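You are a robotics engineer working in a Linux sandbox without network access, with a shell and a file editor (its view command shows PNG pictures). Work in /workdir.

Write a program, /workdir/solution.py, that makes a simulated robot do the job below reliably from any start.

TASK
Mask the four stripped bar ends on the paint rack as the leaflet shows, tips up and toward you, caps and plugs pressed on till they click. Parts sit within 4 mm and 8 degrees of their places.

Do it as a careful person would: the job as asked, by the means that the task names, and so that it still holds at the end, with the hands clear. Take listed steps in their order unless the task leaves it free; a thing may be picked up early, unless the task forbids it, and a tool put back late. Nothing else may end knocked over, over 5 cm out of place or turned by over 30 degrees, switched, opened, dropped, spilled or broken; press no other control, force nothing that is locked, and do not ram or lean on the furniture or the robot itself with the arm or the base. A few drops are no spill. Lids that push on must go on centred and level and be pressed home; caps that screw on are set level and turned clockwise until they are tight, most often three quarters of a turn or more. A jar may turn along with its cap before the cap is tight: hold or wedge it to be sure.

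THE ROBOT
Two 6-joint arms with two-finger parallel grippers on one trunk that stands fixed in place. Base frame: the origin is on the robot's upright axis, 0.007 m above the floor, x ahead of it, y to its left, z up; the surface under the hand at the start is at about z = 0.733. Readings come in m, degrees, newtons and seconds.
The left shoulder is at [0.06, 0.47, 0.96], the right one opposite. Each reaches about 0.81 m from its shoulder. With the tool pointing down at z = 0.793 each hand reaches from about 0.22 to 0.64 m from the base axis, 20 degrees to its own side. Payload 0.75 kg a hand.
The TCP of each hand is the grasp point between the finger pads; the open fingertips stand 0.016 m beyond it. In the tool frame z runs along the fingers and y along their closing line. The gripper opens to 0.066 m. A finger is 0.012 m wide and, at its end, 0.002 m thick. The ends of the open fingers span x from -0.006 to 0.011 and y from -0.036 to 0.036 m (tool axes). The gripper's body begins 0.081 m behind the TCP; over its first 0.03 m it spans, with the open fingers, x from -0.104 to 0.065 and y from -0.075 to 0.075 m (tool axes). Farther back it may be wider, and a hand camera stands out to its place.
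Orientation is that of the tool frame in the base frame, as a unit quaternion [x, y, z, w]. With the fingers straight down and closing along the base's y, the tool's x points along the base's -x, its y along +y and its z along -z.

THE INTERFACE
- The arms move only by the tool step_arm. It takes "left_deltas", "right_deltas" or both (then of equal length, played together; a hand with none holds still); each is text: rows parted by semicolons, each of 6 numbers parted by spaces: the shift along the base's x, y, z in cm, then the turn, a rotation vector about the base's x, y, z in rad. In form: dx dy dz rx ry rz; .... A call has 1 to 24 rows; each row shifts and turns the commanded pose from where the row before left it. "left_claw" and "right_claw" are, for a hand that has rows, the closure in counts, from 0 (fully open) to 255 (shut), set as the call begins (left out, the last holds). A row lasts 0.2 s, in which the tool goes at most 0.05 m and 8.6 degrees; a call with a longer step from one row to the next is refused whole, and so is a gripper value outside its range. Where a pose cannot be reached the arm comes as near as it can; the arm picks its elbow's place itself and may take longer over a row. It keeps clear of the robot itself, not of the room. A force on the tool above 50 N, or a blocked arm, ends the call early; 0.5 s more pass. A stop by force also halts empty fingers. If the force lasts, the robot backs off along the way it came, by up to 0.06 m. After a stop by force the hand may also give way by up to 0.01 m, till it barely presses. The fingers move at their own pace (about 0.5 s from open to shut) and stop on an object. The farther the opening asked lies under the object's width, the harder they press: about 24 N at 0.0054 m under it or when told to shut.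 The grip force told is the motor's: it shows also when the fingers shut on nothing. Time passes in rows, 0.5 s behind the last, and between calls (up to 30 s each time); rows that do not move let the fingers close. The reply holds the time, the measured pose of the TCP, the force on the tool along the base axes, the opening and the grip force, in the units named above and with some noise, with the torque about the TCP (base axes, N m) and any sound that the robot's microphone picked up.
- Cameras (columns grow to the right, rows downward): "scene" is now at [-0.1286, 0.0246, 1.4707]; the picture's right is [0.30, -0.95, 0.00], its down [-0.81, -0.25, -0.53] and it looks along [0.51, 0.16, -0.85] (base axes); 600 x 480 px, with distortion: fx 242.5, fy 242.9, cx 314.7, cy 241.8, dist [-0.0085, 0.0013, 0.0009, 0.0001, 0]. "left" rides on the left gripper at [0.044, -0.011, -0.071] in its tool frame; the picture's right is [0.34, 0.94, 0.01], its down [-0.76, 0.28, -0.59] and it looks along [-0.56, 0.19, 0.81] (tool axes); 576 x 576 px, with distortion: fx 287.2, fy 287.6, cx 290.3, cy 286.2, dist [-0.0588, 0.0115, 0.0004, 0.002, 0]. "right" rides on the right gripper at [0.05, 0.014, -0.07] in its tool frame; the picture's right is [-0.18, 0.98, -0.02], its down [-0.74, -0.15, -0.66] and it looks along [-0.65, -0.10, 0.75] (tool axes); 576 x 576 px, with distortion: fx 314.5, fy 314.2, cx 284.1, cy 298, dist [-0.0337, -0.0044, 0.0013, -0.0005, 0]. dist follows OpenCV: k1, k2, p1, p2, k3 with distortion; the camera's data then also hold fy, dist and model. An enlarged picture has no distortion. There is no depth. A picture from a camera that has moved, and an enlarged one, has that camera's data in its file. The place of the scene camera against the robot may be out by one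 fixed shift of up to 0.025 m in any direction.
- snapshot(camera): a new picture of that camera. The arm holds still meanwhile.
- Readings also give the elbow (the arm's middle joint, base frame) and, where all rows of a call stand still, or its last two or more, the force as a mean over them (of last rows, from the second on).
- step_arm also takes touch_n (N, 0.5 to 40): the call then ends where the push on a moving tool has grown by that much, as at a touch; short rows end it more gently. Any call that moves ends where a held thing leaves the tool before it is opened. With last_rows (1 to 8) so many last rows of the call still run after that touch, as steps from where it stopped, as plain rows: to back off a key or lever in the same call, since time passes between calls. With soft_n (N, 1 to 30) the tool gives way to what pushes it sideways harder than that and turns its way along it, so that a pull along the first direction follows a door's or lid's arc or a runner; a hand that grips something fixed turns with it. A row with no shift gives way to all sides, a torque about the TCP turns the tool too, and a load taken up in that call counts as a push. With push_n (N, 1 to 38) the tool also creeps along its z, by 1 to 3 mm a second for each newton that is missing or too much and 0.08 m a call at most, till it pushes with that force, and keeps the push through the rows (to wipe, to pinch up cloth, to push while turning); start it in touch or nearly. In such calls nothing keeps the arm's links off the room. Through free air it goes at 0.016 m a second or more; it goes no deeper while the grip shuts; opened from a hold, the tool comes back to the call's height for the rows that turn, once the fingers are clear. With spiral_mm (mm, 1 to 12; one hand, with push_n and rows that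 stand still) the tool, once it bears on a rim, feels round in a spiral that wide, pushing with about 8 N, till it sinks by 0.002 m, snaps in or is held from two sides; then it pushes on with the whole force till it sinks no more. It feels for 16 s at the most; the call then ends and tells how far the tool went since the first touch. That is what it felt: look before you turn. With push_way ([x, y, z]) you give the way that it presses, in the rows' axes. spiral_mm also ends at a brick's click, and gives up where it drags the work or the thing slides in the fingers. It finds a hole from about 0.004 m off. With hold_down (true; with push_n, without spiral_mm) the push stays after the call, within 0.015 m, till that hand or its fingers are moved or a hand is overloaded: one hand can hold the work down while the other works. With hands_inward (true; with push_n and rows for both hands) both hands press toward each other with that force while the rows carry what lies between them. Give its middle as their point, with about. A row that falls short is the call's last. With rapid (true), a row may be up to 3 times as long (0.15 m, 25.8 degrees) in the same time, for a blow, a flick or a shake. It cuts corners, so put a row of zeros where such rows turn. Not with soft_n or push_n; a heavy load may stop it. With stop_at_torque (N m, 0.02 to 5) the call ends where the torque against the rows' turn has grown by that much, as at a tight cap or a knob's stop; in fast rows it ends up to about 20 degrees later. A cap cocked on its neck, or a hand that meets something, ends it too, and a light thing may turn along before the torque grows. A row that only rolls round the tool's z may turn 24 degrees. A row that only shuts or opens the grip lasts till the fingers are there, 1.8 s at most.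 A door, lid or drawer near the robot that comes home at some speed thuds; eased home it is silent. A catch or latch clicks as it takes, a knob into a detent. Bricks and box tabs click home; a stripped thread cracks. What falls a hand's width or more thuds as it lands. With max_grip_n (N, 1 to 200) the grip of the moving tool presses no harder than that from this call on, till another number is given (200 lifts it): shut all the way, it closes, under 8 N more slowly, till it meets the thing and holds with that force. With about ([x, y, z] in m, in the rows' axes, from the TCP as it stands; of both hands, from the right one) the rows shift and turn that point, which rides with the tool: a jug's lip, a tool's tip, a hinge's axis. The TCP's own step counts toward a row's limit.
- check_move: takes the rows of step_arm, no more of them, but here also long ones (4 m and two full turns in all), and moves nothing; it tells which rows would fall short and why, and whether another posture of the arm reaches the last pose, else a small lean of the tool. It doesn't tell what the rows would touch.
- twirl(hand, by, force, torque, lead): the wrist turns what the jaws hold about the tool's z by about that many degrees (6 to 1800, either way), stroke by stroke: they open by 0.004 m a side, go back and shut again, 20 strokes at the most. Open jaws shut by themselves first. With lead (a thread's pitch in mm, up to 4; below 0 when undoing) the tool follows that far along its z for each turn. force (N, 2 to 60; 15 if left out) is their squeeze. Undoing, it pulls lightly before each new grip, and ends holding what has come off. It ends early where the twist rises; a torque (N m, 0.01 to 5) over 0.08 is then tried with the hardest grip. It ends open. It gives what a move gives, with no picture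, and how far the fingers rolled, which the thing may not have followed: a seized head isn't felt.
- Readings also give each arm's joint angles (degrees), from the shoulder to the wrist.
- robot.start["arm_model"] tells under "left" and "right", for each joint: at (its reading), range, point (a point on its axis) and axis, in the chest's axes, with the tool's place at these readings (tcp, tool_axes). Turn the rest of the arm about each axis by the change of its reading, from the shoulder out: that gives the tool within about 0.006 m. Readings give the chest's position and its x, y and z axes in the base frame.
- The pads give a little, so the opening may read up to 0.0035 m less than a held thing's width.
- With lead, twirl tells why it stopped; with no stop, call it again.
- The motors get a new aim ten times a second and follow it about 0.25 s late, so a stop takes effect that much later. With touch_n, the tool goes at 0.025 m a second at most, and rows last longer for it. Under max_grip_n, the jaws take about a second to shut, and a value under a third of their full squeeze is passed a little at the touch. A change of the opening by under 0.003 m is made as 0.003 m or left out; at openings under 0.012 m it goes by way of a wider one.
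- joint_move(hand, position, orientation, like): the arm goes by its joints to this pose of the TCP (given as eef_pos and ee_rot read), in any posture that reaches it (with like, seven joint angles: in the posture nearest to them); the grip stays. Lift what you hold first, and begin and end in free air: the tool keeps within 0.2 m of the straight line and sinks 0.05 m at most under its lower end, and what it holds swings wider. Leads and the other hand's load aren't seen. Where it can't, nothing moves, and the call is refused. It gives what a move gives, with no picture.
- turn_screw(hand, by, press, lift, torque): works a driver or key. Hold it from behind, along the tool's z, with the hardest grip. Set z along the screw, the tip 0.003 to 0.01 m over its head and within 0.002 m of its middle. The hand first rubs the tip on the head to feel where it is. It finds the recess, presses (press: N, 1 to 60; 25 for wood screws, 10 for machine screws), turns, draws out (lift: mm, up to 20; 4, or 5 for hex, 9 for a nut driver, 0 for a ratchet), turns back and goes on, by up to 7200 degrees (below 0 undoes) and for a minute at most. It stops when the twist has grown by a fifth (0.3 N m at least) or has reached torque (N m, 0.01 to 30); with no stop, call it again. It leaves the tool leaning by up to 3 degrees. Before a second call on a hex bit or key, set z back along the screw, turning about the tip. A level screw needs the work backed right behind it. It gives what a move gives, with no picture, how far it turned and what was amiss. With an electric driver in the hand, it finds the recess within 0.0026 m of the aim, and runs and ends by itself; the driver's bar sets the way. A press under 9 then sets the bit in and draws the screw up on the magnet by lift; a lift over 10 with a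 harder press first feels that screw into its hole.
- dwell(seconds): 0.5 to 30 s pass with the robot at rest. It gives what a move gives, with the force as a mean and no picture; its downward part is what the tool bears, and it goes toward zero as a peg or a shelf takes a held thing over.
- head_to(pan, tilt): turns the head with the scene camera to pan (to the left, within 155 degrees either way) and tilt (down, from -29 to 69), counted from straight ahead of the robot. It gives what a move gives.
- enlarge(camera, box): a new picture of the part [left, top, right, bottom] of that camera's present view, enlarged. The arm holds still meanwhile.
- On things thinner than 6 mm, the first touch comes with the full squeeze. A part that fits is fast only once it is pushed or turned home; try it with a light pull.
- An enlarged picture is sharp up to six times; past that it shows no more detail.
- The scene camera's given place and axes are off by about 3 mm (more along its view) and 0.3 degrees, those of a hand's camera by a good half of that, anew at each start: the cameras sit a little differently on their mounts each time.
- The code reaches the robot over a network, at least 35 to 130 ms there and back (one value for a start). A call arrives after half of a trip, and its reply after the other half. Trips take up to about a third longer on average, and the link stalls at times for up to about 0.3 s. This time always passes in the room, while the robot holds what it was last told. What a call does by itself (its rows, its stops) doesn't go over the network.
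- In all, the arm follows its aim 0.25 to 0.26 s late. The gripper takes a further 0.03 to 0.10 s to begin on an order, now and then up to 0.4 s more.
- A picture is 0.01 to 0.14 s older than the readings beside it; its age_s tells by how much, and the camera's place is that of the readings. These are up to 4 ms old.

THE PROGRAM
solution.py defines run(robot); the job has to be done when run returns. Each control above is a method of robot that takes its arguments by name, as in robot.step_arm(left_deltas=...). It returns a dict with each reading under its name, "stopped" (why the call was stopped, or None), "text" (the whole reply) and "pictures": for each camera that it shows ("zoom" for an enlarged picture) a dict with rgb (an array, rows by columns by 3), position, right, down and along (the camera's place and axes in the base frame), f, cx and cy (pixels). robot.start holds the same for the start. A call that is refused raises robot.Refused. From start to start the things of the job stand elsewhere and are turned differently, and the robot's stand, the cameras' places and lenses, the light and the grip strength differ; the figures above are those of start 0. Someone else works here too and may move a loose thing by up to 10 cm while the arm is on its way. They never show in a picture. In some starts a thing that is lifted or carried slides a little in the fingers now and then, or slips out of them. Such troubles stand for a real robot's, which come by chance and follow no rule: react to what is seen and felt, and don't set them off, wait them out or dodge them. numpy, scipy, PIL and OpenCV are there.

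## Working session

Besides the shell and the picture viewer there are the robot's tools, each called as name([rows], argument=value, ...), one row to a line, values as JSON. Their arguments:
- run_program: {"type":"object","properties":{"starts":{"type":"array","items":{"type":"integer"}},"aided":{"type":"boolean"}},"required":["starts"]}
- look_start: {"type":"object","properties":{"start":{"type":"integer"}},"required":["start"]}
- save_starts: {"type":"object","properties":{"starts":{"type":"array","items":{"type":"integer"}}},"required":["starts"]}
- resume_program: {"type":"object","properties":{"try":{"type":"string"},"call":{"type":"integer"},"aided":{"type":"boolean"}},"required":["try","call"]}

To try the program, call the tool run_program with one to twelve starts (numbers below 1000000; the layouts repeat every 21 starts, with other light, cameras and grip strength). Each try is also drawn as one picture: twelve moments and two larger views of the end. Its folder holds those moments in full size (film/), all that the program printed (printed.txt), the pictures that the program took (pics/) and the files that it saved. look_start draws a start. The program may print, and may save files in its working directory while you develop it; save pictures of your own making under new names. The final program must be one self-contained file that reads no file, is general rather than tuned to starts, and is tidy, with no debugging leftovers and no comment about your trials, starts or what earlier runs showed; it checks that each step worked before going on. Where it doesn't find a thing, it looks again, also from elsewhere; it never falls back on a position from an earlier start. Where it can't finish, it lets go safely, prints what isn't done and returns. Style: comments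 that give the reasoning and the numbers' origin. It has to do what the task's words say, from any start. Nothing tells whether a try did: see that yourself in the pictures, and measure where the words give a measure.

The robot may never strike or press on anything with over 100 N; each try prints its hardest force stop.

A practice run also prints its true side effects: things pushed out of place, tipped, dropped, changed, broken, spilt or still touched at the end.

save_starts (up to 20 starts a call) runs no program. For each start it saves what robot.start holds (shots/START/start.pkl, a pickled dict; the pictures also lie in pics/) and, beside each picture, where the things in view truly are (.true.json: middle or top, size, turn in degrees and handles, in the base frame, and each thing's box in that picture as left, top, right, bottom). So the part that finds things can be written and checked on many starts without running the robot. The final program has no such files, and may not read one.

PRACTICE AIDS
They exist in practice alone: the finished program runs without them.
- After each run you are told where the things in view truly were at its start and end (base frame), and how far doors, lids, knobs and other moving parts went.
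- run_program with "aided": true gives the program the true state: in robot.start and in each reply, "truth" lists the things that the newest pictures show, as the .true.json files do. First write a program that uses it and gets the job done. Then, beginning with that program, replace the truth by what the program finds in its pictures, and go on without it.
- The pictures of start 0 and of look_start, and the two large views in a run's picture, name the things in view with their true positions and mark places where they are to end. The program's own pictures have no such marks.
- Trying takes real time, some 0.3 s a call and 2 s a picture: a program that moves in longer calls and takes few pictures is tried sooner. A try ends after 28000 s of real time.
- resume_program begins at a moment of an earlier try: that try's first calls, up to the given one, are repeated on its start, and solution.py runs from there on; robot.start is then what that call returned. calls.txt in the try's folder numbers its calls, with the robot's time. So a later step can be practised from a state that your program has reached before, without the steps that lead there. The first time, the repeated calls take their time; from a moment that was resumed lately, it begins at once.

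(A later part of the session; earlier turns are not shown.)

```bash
    if isinstance(a,np.ndarray): return str(a[:3,3].round(4)) if a.shape==(4,4) else str(a.round(3)) if a.size<7 else '..'
    if isinstance(a,float): return '%.4g'%a
    if isinstance(a,(Picture,dict)): return '.'
    return str(a)
class _Robot:
    def __init__(s,r): s._r=r; s.start=r.start; s.Refused=r.Refused
    def __getattr__(s,name):
        def f(**k):
            r=getattr(s._r,name)(**k);_D.n+=1;_D.clock=r.get('clock',_D.clock);_D.log.append((name,k,{a:b for a,b in r.items() if a not in('pictures','truth')}))
            if 'truth' in r: _D.truth=r['truth']
            if name=='step_arm':
                ex=[l for l in r['text'].split('\n') if not l.startswith(('left_','right_','clock','chest','head','truth'))]
                if ex or r['stopped']: say('!!',r['stopped'],ex)
            return r
        return f
def _wrap(cls,name,after=None,quiet=False):
    if not hasattr(cls,name): return
    f=getattr(cls,name)
    def g(self,*a,**k):
        if not quiet: say(name,*[_s(x) for x in a])
        _D.depth+=not quiet;n0=_D.n;t0=_tm.process_time()
        try: r=f(self,*a,**k)
        except Mishap as e:
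            if not hasattr(e,'said'): e.said=1;say('MISHAP',e)
            raise
        finally: _D.depth-=not quiet
        if after: after(self,r,a,k,_D.n-n0,_tm.process_time()-t0)
        return r
    setattr(cls,name,g)
def _overlay(W,p,seen,tag=''):
    im=(255*(p.rgb/255.)**.75).astype(np.uint8)
    for t in W.known():
        if any(c[0] is t for c in p.covers):
            for u in p.outline(t.shape,W.expected(p,t)[0],t)[1]: cv2.circle(im,tuple(int(a) for a in u*16),10 if p.camera=='scene' else 18,(0,255,0) if t in seen else (255,0,255),-1,cv2.LINE_AA,4)
    cv2.imwrite('o%04d%s.jpg'%(_D.n,tag),im[:,:,::-1],[cv2.IMWRITE_JPEG_QUALITY,88])
_obs=World.observe
def _observe(W,p,things):
    x0=W.x.copy();seen=_obs(W,p,things);miss=[_nm(t) for t in things if t not in seen and W.in_view(p,t) is not None]
    say('see',p.camera,' '.join('%s:%.0f/%.0f'%(_nm(t),s.quality*100,(s.misfit(W.expected(p,t)[0])**2).sum()) for t,s in seen.items()),'MISS '+','.join(miss) if miss else '',*(['wob',_tw(W.x[W.WOBBLE[p.camera]])] if p.camera!='scene' else []),*['| %s moved %s'%(_nm(t),_tw((W.x-x0)[t.slot])) for t in seen if t.hand or np.abs((W.x-x0)[t.slot][:3]).max()>.7*MM and _D.n>45])
    _overlay(W,p,seen);return seen
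World.observe=_observe
def _F(a): return 'F %s w %.1f/%.1f'%(np.array(a.reply[a.side+'_ft_force']),a.opening/MM,a.reply[a.side+'_gripper_force'])
_wrap(Arm,'settle',lambda s,r,a,k,n,t:say('settle',n,_tw(twist_between(a[0],s.tool)),'q',(s.q/DEG).round()),True)
_wrap(Arm,'line',lambda s,r,a,k,n,t:say('line',a[0][:3,3].round(4),_tw(twist_between(a[0],s.tool)),_F(s)),True)
_wrap(Arm,'grip',lambda s,r,a,k,n,t:say('grip %.1f'%(a[0]/MM),_F(s)),True)
_wrap(Job,'travel',lambda s,r,a,k,n,t:say('travel',a[0].side,a[1][:3,3].round(3),_tw(twist_between(a[1],a[0].tool)),'q',(a[0].q/DEG).round(),'cpu %.1f'%t),True)
for _n in('pick','set_down','mount','press','get_to_know','overview','take_stock','square_up','clear_way'): _wrap(Job,_n)
_wrap(Job,'next_carry',lambda s,r,a,k,n,t:say('PLAN',_s(r),'cpu %.1f'%t),True)
_wrap(Job,'get_to_know',lambda s,r,a,k,n,t:say('known',len(s.world.known()),'off',(s.world.x[:12]/DEG).round(2),'sd',(np.sqrt(np.diag(s.world.P))[:12]/DEG).round(2),'z %.4f k %.4f'%(s.world.table,s.world.scale)) or cv2.imwrite('clutter.png',np.vstack([s.clutter.bare[::-1,::-1]*255,np.uint8(np.sqrt(s.clutter.height[::-1,::-1]/.3)*255)])),True)
_init=Job.__init__
def _ji(s,r): _D.job=s;_init(s,r)
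Job.__init__=_ji
def _snap(J):
    W=J.world;return dict(n=_D.n,x=W.x.copy(),P=W.P.copy(),mounts=W.mounts,joints=dict(W.joints),opening=dict(W.opening),last=dict(W.last_look),things=[{k:v for k,v in t.__dict__.items() if k!='shape'} for t in W.things],clutter=J.clutter.__dict__,wide={k:v for k,v in J.wide.__dict__.items() if k not in('rgb','smooth','covers')},arms={h:dict({k:v for k,v in a.__dict__.items() if k not in('robot','world','reply','lens')},lens={k:(np.zeros((576,576,0)) if k=='rgb' else v) for k,v in a.lens.items()}) for h,a in J.arms.items()},clock=_D.clock)
def _restore(S,robot):
    J=Job.__new__(Job);W=World.__new__(World);_D.job=J;J.robot=robot;J.world=W;W.x,W.P,W.mounts,W.joints,W.opening,W.last_look=[S[k] for k in('x','P','mounts','joints','opening','last')];W.things=[]
    for d in S['things']: t=Thing(d['kind'],d['slot']);t.__dict__.update(d);W.things.append(t)
    W.rack,W.holder=W.things[:2];J.clutter=Clutter.__new__(Clutter);J.clutter.__dict__.update(S['clutter']);J.wide=Picture.__new__(Picture);J.wide.__dict__.update(S['wide']);J.arms={}
    for h in SIDES:
        class R: start=dict(robot.start if robot else {},pictures={h:S['arms'][h]['lens']})
        a=J.arms[h]=Arm(R,W,h);a.robot=robot;a.__dict__.update(S['arms'][h])
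    if hasattr(J,'fresh'): J.fresh()
    _D.n=S['n'];return J
_nc=Job.next_carry
def _next(J,*a,**k):
    if J.robot: _pk.dump(_snap(J),open('s%04d.pkl'%_D.n,'wb'))
    return _nc(J,*a,**k)
Job.next_carry=_next
_run=run
def run(robot):
    robot=_Robot(robot);t0=_tm.time()
    try:
        if RESUME:
            cv2.setNumThreads(1);J=_restore(_pk.load(open(RESUME,'rb')),robot);J.world.read(robot.start);J.get_to_know=lambda:None;(experiment if 'experiment' in globals() else Job.run)(J)
        else: _run(robot)
    except Exception: say(_tb.format_exc());print(_tb.format_exc()[-300:])
    finally: _pk.dump(_D.log,open('log.pkl','wb'));say('END cpu %.0f real %.0f'%(_tm.process_time(),_tm.time()-t0))
E
cat > tools/build.py <<'E'
import sys,glob
# build.py final | dev [snapshot.pkl|-] [experiment.py]
s=''.join(open(f).read() for f in sorted(glob.glob('/workdir/src/*.py')));a=sys.argv[1:]+['-','-']
if a[0]!='final':
    s+=open('/workdir/dev/trace.py').read()+'RESUME=%r\n'%(None if a[1]=='-' else '/workdir/'+a[1])
    if a[2:] and a[2]!='-': s+=open(a[2]).read()
compile(s,'s','exec');open('/workdir/solution.py','w').write(s);print(s.count('\n'),'lines')
E
python tools/build.py dev; export OMP_NUM_THREADS=1; time python -c "
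import solution as s;print(len(s.FINGER_POINTS),len(s.BODY_POINTS),len(s.CAMERA_POINTS),{k:(len(v.edges),len(v.skin)) for k,v in s.SHAPES.items()})"
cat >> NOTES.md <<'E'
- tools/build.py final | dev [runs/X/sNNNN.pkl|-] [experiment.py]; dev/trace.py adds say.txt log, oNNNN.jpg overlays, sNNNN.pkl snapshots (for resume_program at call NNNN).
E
```

```text
1665 lines
252 476 54 {'spindle': (200, 2044), 'collar': (202, 1055), 'bar': (239, 4101), 'cap': (156, 1172), 'plug': (191, 1093), 'rack': (264, 4884), 'holder': (84, 1710)}
real	0m0.321s
user	0m0.242s
sys	0m0.048s
```

run_program(starts=[4,3])

```text
start 4: the program ran to its end; ended at 179 s after 130 calls; force stops 0; side effects: none; picture: runs/010_start4/film.png
truly, at the start (base frame, m): wooden spindle middle [0.466, 0.162, 0.776], turned -73.0 degrees; masking collar middle [0.412, -0.039, 0.746], turned -91.0 degrees; stripped bar end middle [0.576, 0.122, 0.762], turned 152.0 degrees; wooden spindle middle [0.402, 0.171, 0.776], turned 76.0 degrees; masking collar middle [0.48, -0.042, 0.746], turned -133.0 degrees; stripped bar end middle [0.563, 0.028, 0.762], turned 155.0 degrees; wooden spindle middle [0.427, -0.416, 0.776], turned -24.0 degrees; masking collar middle [0.438, -0.229, 0.746], turned 1.0 degrees; stripped bar end middle [0.492, -0.294, 0.762], turned 180.0 degrees; wooden spindle middle [0.426, -0.184, 0.776], turned 21.0 degrees; masking collar middle [0.407, -0.143, 0.746], turned -55.0 degrees; stripped bar end middle [0.472, -0.375, 0.762], turned 166.0 degrees; masking cap middle [0.472, -0.118, 0.749], turned 96.0 degrees; masking plug middle [0.354, 0.044, 0.759], turned 128.0 degrees; masking cap middle [0.314, -0.299, 0.749], turned 33.0 degrees; masking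 plug middle [0.338, 0.002, 0.759], turned -89.0 degrees
truly, at the end (base frame, m): wooden spindle middle [0.466, 0.162, 0.776], turned -73.0 degrees; masking collar middle [0.412, -0.039, 0.746], turned -91.0 degrees; stripped bar end middle [0.576, 0.122, 0.762], turned 152.0 degrees; wooden spindle middle [0.601, -0.05, 0.814], turned 100.0 degrees; masking collar middle [0.48, -0.042, 0.746], turned -133.0 degrees; stripped bar end middle [0.563, 0.028, 0.762], turned 155.0 degrees; wooden spindle middle [0.566, -0.233, 0.794], turned -6.0 degrees; masking collar middle [0.438, -0.229, 0.746], turned 1.0 degrees; stripped bar end middle [0.492, -0.294, 0.762], turned 180.0 degrees; wooden spindle middle [0.577, -0.174, 0.794], turned 13.0 degrees; masking collar middle [0.407, -0.143, 0.746], turned -55.0 degrees; stripped bar end middle [0.472, -0.375, 0.762], turned 166.0 degrees; masking cap middle [0.472, -0.118, 0.749], turned 96.0 degrees; masking plug middle [0.354, 0.044, 0.759], turned 128.0 degrees; masking cap middle [0.314, -0.299, 0.749], turned 33.0 degrees; masking plug middle [0.338, 0.002, 0.759], turned -89.0 degrees
    self.pick(arm, thing, carry)
    ~~~~~~~~~^^^^^^^^^^^^^^^^^^^
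  File "solution.py", line 1609, in g
    try: r=f(self,*a,**k)
           ~^^^^^^^^^^^^^
  File "solution.py", line 1467, in pick
    raise Mishap("the %s isn't where it was" % kind)
<run_path>.Mishap: the spindle isn't where it was

start 3: the program ran to its end; ended at 294 s after 224 calls; force stops 0; side effects: mk collar is still touched; picture: runs/010_start3/film.png
truly, at the start (base frame, m): wooden spindle middle [0.352, 0.179, 0.784], turned -127.0 degrees; masking collar middle [0.418, -0.23, 0.754], turned 101.0 degrees; stripped bar end middle [0.593, 0.113, 0.769], turned 178.0 degrees; wooden spindle middle [0.496, -0.209, 0.784], turned 159.0 degrees; masking collar middle [0.495, -0.028, 0.754], turned -85.0 degrees; stripped bar end middle [0.584, 0.037, 0.769], turned 164.0 degrees; wooden spindle middle [0.449, -0.447, 0.784], turned 128.0 degrees; masking collar middle [0.361, -0.317, 0.754], turned -163.0 degrees; stripped bar end middle [0.508, -0.291, 0.769], turned -171.0 degrees; wooden spindle middle [0.405, -0.054, 0.784], turned 26.0 degrees; masking collar middle [0.393, 0.136, 0.754], turned 161.0 degrees; stripped bar end middle [0.491, -0.363, 0.769], turned 164.0 degrees; masking cap middle [0.418, 0.229, 0.757], turned 86.0 degrees; masking plug middle [0.345, -0.026, 0.767], turned -173.0 degrees; masking cap middle [0.524, 0.165, 0.757], turned 59.0 degrees; masking plug middle [0.339, -0.069, 0.767], turned 142.0 degrees
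truly, at the end (base frame, m): wooden spindle middle [0.607, -0.034, 0.8], turned -145.0 degrees; masking collar middle [0.418, -0.23, 0.754], turned 101.0 degrees; stripped bar end middle [0.593, 0.113, 0.769], turned 178.0 degrees; wooden spindle middle [0.59, -0.149, 0.8], turned -166.0 degrees; masking collar middle [0.592, -0.148, 0.832], turned -111.0 degrees; stripped bar end middle [0.584, 0.037, 0.769], turned 164.0 degrees; wooden spindle middle [0.599, -0.091, 0.8], turned -47.0 degrees; masking collar middle [0.58, -0.209, 0.832], turned -88.0 degrees; stripped bar end middle [0.508, -0.291, 0.769], turned -171.0 degrees; wooden spindle middle [0.582, -0.206, 0.8], turned 14.0 degrees; masking collar middle [0.524, -0.074, 0.754], turned 127.0 degrees; stripped bar end middle [0.491, -0.363, 0.769], turned 164.0 degrees; masking cap middle [0.418, 0.229, 0.757], turned 86.0 degrees; masking plug middle [0.345, -0.026, 0.767], turned -173.0 degrees; masking cap middle [0.524, 0.165, 0.757], turned 59.0 degrees; masking plug middle [0.339, -0.069, 0.767], turned 142.0 degrees
    ~~~~~~~~~~~^^^^^^^^^^^^^^^^^^^^^
  File "solution.py", line 1292, in follow
    raise Mishap("the %s arm was stopped: %s" % (self.side, stopped))
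<run_path>.Mishap: the right arm was stopped: stopped in row 7 (right hand): the held thing left the tool; the commanded pose is now the measured one
```

```bash
cd /workdir && wc -l src/*.py dev/*.py tools/*.py && ls runs
```

```text
    98 src/a_base.py
   152 src/b_shape.py
    81 src/c_robot.py
   172 src/d_picture.py
   271 src/e_world.py
   163 src/f_search.py
   274 src/g_plan.py
   131 src/h_arm.py
   231 src/i_job.py
    46 dev/ctl.py
    55 dev/kin.py
    91 dev/trace.py
    31 tools/boxfit.py
     7 tools/build.py
    41 tools/errfit.py
     6 tools/lib.py
    12 tools/mont.py
    25 tools/rect.py
    72 tools/sfm.py
    84 tools/shapefit.py
    20 tools/util.py
  2063 total
003_start0
004_start21
005_start0
005_start1
005_start2
005_start3
005_start4
005_start5
005_start6
005_start7
005_start8
005_start9
006_start4
006_start7
007_start4
008_start4
009_start4
010_start3
010_start4
```

```bash
cd /workdir && cat src/a_base.py src/b_shape.py src/c_robot.py
```

```text
from collections import namedtuple
from itertools import permutations

import cv2
import numpy as np
from scipy.linalg import block_diag
from scipy.spatial import ConvexHull, cKDTree
from scipy.spatial.transform import Rotation

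MM = 1e-3
DEG = np.pi / 180
EX, EY, EZ = np.eye(3)


# ---------------------------------------------------------------- geometry

def unit(v):
    return v / np.maximum(np.linalg.norm(v, axis=-1, keepdims=True), 1e-12)


def rot(vector):
    """Rotation matrix of a rotation vector."""
    return cv2.Rodrigues(np.array(vector, float))[0]


def rotvec(R):
    """Rotation vector of a rotation matrix."""
    return cv2.Rodrigues(np.ascontiguousarray(R[:3, :3]))[0].ravel()


def skew(v):
    return np.array([[0, -v[2], v[1]], [v[2], 0, -v[0]], [-v[1], v[0], 0]])


def frame(p=(0, 0, 0), R=np.eye(3)):
    T = np.eye(4)
    T[:3, :3], T[:3, 3] = R, p
    return T


def inverse(T):
    return frame(-T[:3, :3].T @ T[:3, 3], T[:3, :3].T)


def apply(T, points):
    return points @ T[:3, :3].T + T[:3, 3]


def shifted(T, shift):
    return frame(T[:3, 3] + shift, T[:3, :3])


def nudged(T, twist):
    """T shifted by twist[:3] and turned about its own origin by twist[3:]."""
    return frame(T[:3, 3] + twist[:3], rot(twist[3:]) @ T[:3, :3])


def twist_between(A, B):
    """The twist that nudges A into B."""
    return np.concatenate([B[:3, 3] - A[:3, 3], rotvec(B[:3, :3] @ A[:3, :3].T)])


def lever(arm):
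    """Carries a twist over to a point that lies `arm` away."""
    L = np.eye(6)
    L[:3, 3:] = -skew(arm)
    return L


def both(R):
    """Turns a twist's two halves by R."""
    B = np.zeros((6, 6))
    B[:3, :3] = B[3:, 3:] = R[:3, :3]
    return B


def spread(mm, degrees):
    """Covariance of a twist from its standard deviations."""
    return np.diag(np.r_[np.ones(3) * mm * MM, np.ones(3) * degrees * DEG] ** 2)


def steps(first, last, longest):
    """Evenly spaced values from first to last, no farther apart than `longest`."""
    return np.linspace(first, last, int(abs(last - first) / longest) + 2)


def heading(v):
    return np.arctan2(v[..., 1], v[..., 0])


def angle_between(a, b):
    return np.arccos(np.clip(unit(a) @ unit(b), -1, 1))


def wrapped(angle):
    return (angle + np.pi) % (2 * np.pi) - np.pi


# ---------------------------------------------------------------- shapes

def behind_hull(planes, eye, points):
    """Which points a convex body (rows n, d with n.x + d <= 0) hides from the eye."""
    start = points @ planes[:, :3].T + planes[:, 3]
    rate = (eye - points) @ planes[:, :3].T + 1e-12
    cut = -start / rate
    return np.where(rate < 0, cut, 0).max(1, initial=0) < np.where(rate > 0, cut, 1).min(1, initial=1)


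class Shape:
    """A thing's edges, and the tubes and blocks that can hide them. Built in mm, kept in m."""

    def __init__(self, spacing=2.5):
        self.spacing = spacing
        self.edges = np.zeros((0, 7))  # point, tangent, radius (> 0: a cylinder's outline)
        self.tubes = np.zeros((0, 9))  # start, axis, length, outer and inner radius
        self.blocks = []
        self.skin = np.zeros((0, 3))   # surface points, 2 mm apart at most

    def _edge(self, points, tangents, radius=0.0):
        rows = np.c_[points * MM, tangents + 0 * points, np.full(len(points), radius * MM)]
        self.edges = np.vstack([self.edges, rows])

    def line(self, a, b, radius=0.0):
        a, b = np.array(a, float), np.array(b, float)
        n = max(1, round(np.linalg.norm(b - a) / self.spacing))
        self._edge(a + np.outer((np.arange(n) + .5) / n, b - a), unit(b - a), radius)
        return self

    def circles(self, *radius_height, origin=(0, 0, 0), axis=EZ):
        across = np.cross(EY, axis)
        for radius, height in radius_height:
            n = max(12, round(2 * np.pi * radius / self.spacing))
            angle = (np.arange(n) + .5)[:, None] * 2 * np.pi / n
            out = np.cos(angle) * across + np.sin(angle) * EY
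            self._edge(origin + height * axis + radius * out, np.cross(axis, out))
        return self

    def tube(self, low, high, outer, inner=0.0, origin=(0, 0, 0), axis=EZ, outline=True):
        a, b = origin + low * axis, origin + high * axis
        if outline:
            self.line(a, b, outer).line(b, a, outer)
        # A little undersize, so that a body doesn't hide its own edges.
        sizes = [high - low - .2, outer - .1, inner and inner + .1]
        self.tubes = np.vstack([self.tubes, np.r_[(a + .1 * axis) * MM, axis, np.array(sizes) * MM]])
        rings = [(outer, h) for h in steps(low, high, 2)]
        for radius, height in rings + [(r, h) for r in steps(inner, outer, 2)[:-1] for h in (low, high)]:
            angle = steps(0, 2 * np.pi, 2 / max(radius, .1))[1:, None]
            out = np.cos(angle) * np.cross(EY, axis) + np.sin(angle) * EY
            self.skin = np.vstack([self.skin, (origin + height * axis + radius * out) * MM])
        return self

    def block(self, half_x, half_y, height):
        corners = np.array([[1, 1, 0], [-1, 1, 0], [-1, -1, 0], [1, -1, 0]]) * [half_x, half_y, 0]
        for a, b in zip(corners, np.roll(corners, 1, 0)):
            self.line(a + height * EZ, b + height * EZ)  # the bottom edges are lost in shadow
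        offsets = (.1 - np.array([half_x, half_y, height, half_x, half_y, 0])) * MM
        self.blocks.append(np.c_[np.vstack([np.eye(3), -np.eye(3)]), offsets])
        top = [(x, y, height) for x in steps(-half_x, half_x, 2) for y in steps(-half_y, half_y, 2)]
        self.skin = np.vstack([self.skin, np.array(top) * MM])
        return self

    def hides(self, eye, points):
        """Which points this shape hides from the eye (all in the shape's frame)."""
        start, axis = self.tubes[:, :3], self.tubes[:, 3:6]
        length, outer, inner = self.tubes[:, 6:].T
        ray = eye - points
        along = points @ axis.T - (start * axis).sum(1)
        rate = ray @ axis.T + 1e-12
        a = (ray * ray).sum(1)[:, None] - rate ** 2 + 1e-12
        b = (points * ray).sum(1)[:, None] - ray @ start.T - along * rate
        c = ((points[:, None] - start) ** 2).sum(2) - along ** 2
        nearest, miss = -b / a, c - b * b / a
        in_wall = np.sqrt(np.maximum(outer ** 2 - miss, 0) / a)
        in_bore = np.sqrt(np.maximum(inner ** 2 - miss, 0) / a)
        ends = -along / rate, (length - along) / rate
        enter = np.maximum(np.maximum(np.minimum(*ends), nearest - in_wall), 0)
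        leave = np.minimum(np.minimum(np.maximum(*ends), nearest + in_wall), 1)
        hidden = ((enter < leave) & ((enter < nearest - in_bore) | (leave > nearest + in_bore))).any(1)
        for planes in self.blocks:
            hidden |= behind_hull(planes, eye, points)
        return hidden

    def edge_points(self, eye):
        points, tangents, radius = self.edges[:, :3], self.edges[:, 3:6], self.edges[:, 6:]
        toward = eye - points
        toward -= tangents * (toward * tangents).sum(1, keepdims=True)
        cos = np.minimum(radius / np.linalg.norm(toward, axis=1, keepdims=True), 1)
        toward = unit(toward)
        return points + radius * (cos * toward + np.sqrt(1 - cos ** 2) * np.cross(tangents, toward))

    def outline(self, eye):
        """Points and tangents of the edges that show from the eye."""
        points = self.edge_points(eye)
        shown = ~self.hides(eye, points)
        return points[shown], self.edges[shown, 3:6]


# Typical sizes in mm, measured on close-up pictures. Each part's origin is the middle of the end
# that goes first onto its seat, with z up. Their common scale is estimated anew each time.
RACK_HEIGHT, PIN_PITCH, PIN_HEIGHT = 15.5, 60.8, 26.3
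SHOULDER, SPINDLE_HEIGHT, COLLAR_HEIGHT, RING_HEIGHT = 28.8, 70.3, 8.55, 22.8
CAP_HEIGHT, CAP_DEPTH, PLUG_HEIGHT, STEM, HOLDER_HEIGHT, PLUG_PITCH = 15.7, 10.0, 26.4, 10.7, 14.0, 45.1
TUBE_RADIUS, TUBE_HEIGHT, BEND_START, BEND_RADIUS, BEND, TIP_LENGTH = 10.8, 11.6, 68.5, 39.0, 40 * DEG, 25.0
HOLE_FLOOR = 4.8  # a plug in its holder stands this high over the table
TIP_AXIS = np.array([np.cos(BEND), 0, np.sin(BEND)])


def on_bend(angle):
    return np.array([BEND_START + BEND_RADIUS * np.sin(angle), 0, TUBE_HEIGHT + BEND_RADIUS * (1 - np.cos(angle))])


def pin_foot(number):
    return np.array([0, (number - 1.5) * PIN_PITCH, RACK_HEIGHT])


def make_shapes():
    spindle = Shape().circles((13.6, 0), (13.6, SHOULDER), (10.55, SHOULDER), (10.55, 68.2), (8.8, SPINDLE_HEIGHT))
    spindle.tube(0, SHOULDER, 13.6).tube(SHOULDER, 68.2, 10.55).tube(67, SPINDLE_HEIGHT, 8.8, outline=False)

    collar = Shape().circles((16, .2), (16, 8.35), (11.9, COLLAR_HEIGHT), (11, 7.6), (11, .95), (11.9, 0))
    collar.tube(.2, 8.35, 16, 11.9).tube(.95, 7.6, 16, 11, outline=False)

    cap = Shape().circles((11.7, 0), (16.05, 0), (16.05, 13.6), (14.6, CAP_HEIGHT))
    cap.tube(0, 13.6, 16.05, 11.7).tube(CAP_DEPTH, CAP_HEIGHT, 14.6, outline=False)

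    plug = Shape(2).circles((6.2, 0), (8.2, 1.9), (8.2, STEM), (10.85, STEM), (10.85, 24.9), (9.4, PLUG_HEIGHT))
    plug.tube(1.9, STEM, 8.2).tube(STEM, 24.9, 10.85)
    plug.tube(0, 3, 6.2, outline=False).tube(24, PLUG_HEIGHT, 9.4, outline=False)

    bar = Shape(3).circles((16, 0), (16, RING_HEIGHT), (10.95, RING_HEIGHT), (10.95, 0))
    bar.tube(0, RING_HEIGHT, 16, 10.95).tube(14, BEND_START, TUBE_RADIUS, origin=TUBE_HEIGHT * EZ, axis=EX)
    bend = [on_bend(angle) for angle in np.linspace(0, BEND, 5)]
    for a, b in zip(bend, bend[1:]):
        bar.tube(0, np.linalg.norm(b - a), TUBE_RADIUS, origin=a, axis=unit(b - a))
    bar.tube(0, TIP_LENGTH, TUBE_RADIUS, origin=bend[-1], axis=TIP_AXIS)
    bar.circles((TUBE_RADIUS, TIP_LENGTH), (8.55, TIP_LENGTH), origin=bend[-1], axis=TIP_AXIS)

    rack = Shape(7).block(31.1, 122.2, RACK_HEIGHT)
    rack.spacing = 2.5
    for number in range(4):
        rack.tube(0, PIN_HEIGHT - 1.5, 3.9, origin=pin_foot(number))
        rack.circles((3.9, PIN_HEIGHT - 1.5), (2.4, PIN_HEIGHT), origin=pin_foot(number))

    holder = Shape(5).block(17.6, 88.2, HOLDER_HEIGHT)
    return dict(spindle=spindle, collar=collar, bar=bar, cap=cap, plug=plug, rack=rack, holder=holder)


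SHAPES = make_shapes()


# ---------------------------------------------------------------- the robot's body

# Link lengths and ranges are those of robot.start["arm_model"]. Of the seven readings the third
# never moves, and the left arm counts three of the others the other way round.
SIDES = ("left", "right")
SHOULDERS = {"left": np.array([.06, .47, .96]), "right": np.array([.06, -.47, .96])}
MIRROR = {"left": np.array([-1, 1, 1, -1, 1, -1]), "right": np.ones(6)}
UPPER_ARM, FOREARM, HAND = np.array([.0595, 0, .3]), .3, .2
JOINT_LOW = np.array([-175, -104, 2, -175, -105, -175]) * DEG
JOINT_HIGH = np.array([175, 70, 178, 175, 126, 175]) * DEG
WIDEST = .066


def arm_pose(side, q):
    """The tool's pose at these joint angles, and its twist per joint (6 x 6)."""
    waist = rot(EZ * q[0])
    elbow = SHOULDERS[side] + waist @ rot(EY * q[1]) @ UPPER_ARM
    forearm = waist @ rot(EY * (q[1] + q[2])) @ rot(EZ * q[3])
    wrist = elbow + FOREARM * forearm[:, 2]
    R = forearm @ rot(EY * q[4]) @ rot(EZ * q[5])
    tcp = wrist + HAND * R[:, 2]
    axes = np.array([EZ, waist[:, 1], waist[:, 1], forearm[:, 2], forearm[:, 1], R[:, 2]])
    points = np.array([SHOULDERS[side], SHOULDERS[side], elbow, wrist, wrist, wrist])
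    return frame(tcp, R), np.c_[np.cross(axes, tcp - points), axes].T


def arm_joints(side, tools, roll_near=0.0):
    """Joint angles (..., 6) for tool poses (..., 4, 4), elbow up; nan where out of reach.

    Of the wrist's two solutions, this is the one whose forearm roll is nearer to roll_near.
    """
    wrist = tools[..., :3, 3] - HAND * tools[..., :3, 2] - SHOULDERS[side]
    waist, out, up = heading(wrist), np.hypot(wrist[..., 0], wrist[..., 1]), wrist[..., 2]
    upper, crank = np.linalg.norm(UPPER_ARM), np.arctan2(UPPER_ARM[0], UPPER_ARM[2])
    cos = (out ** 2 + up ** 2 - upper ** 2 - FOREARM ** 2) / (2 * upper * FOREARM)
    bend = np.arccos(np.where(abs(cos) < 1, cos, np.nan))
    pitch = np.arctan2(out, up) - np.arctan2(FOREARM * np.sin(bend), upper + FOREARM * cos) + bend
    cw, sw, cp, sp = np.cos(waist), np.sin(waist), np.cos(pitch), np.sin(pitch)
    forearm = np.stack([cw * cp, sw * cp, -sp, -sw, cw, 0 * cw, cw * sp, sw * sp, cp], -1)
    M = forearm.reshape(np.shape(waist) + (3, 3)) @ tools[..., :3, :3]
    sign = np.where(M[..., 0, 2] * np.cos(roll_near) + M[..., 1, 2] * np.sin(roll_near) < 0, -1, 1)
    return np.stack([waist, pitch - bend - crank, bend + crank,
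                     np.arctan2(sign * M[..., 1, 2], sign * M[..., 0, 2]),
                     sign * np.arccos(np.clip(M[..., 2, 2], -1, 1)),
                     np.arctan2(sign * M[..., 2, 1], -sign * M[..., 2, 0])], -1)


def refined_joints(side, q, tool):
    """Joint readings come in tenths of a degree, a mm at the tool; the tool's pose is told finer."""
    T, J = arm_pose(side, q)
    weight = 1 / np.repeat([.1 * MM, .1 * DEG], 3)
    A = J * weight[:, None]
    return q + np.linalg.solve(A.T @ A + np.eye(6) / (.1 * DEG) ** 2, A.T @ (weight * twist_between(T, tool)))


def read_joints(reply, side):
    q = np.array(reply[side + "_joint angles"])[[0, 1, 3, 4, 5, 6]] * DEG * MIRROR[side]
    tool = frame(reply[side + "_eef_pos"], Rotation.from_quat(reply[side + "_ee_rot"]).as_matrix())
    return refined_joints(side, q, tool)


# One finger as a convex body, in mm in the tool frame, with y counted from its pad. This and the
# boxes of the hand (x, y and z ranges) were read off pictures of one hand taken by the other.
FINGER_CORNERS = MM * np.array([(x, y, z) for z, xs, ys in (
    (15.7, (-2.5, 10), (0, 2)), (-35, (-20, 20), (5, 25)), (-55, (-26, 31), (7, 28)), (-75, (-19, 22), (7, 28)))
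    for x in xs for y in ys])
FINGER = ConvexHull(FINGER_CORNERS)
HAND_BOXES = MM * np.array([
    [(-36, 31), (-77, 77), (-110, -75)],    # finger rail
    [(-60, 35), (-35, 35), (-200, -110)],   # motor and wrist
    [(-113, -60), (-25, 25), (-138, -93)],  # unused camera on the back of the hand
])


def behind_fingers(opening, eye, points):
    """Which points the two fingers hide from the eye (tool frame)."""
    pad = EY * opening / 2
    return (behind_hull(FINGER.equations, eye - pad, points - pad)
            | behind_hull(FINGER.equations, eye * [1, -1, 1] - pad, points * [1, -1, 1] - pad))
```

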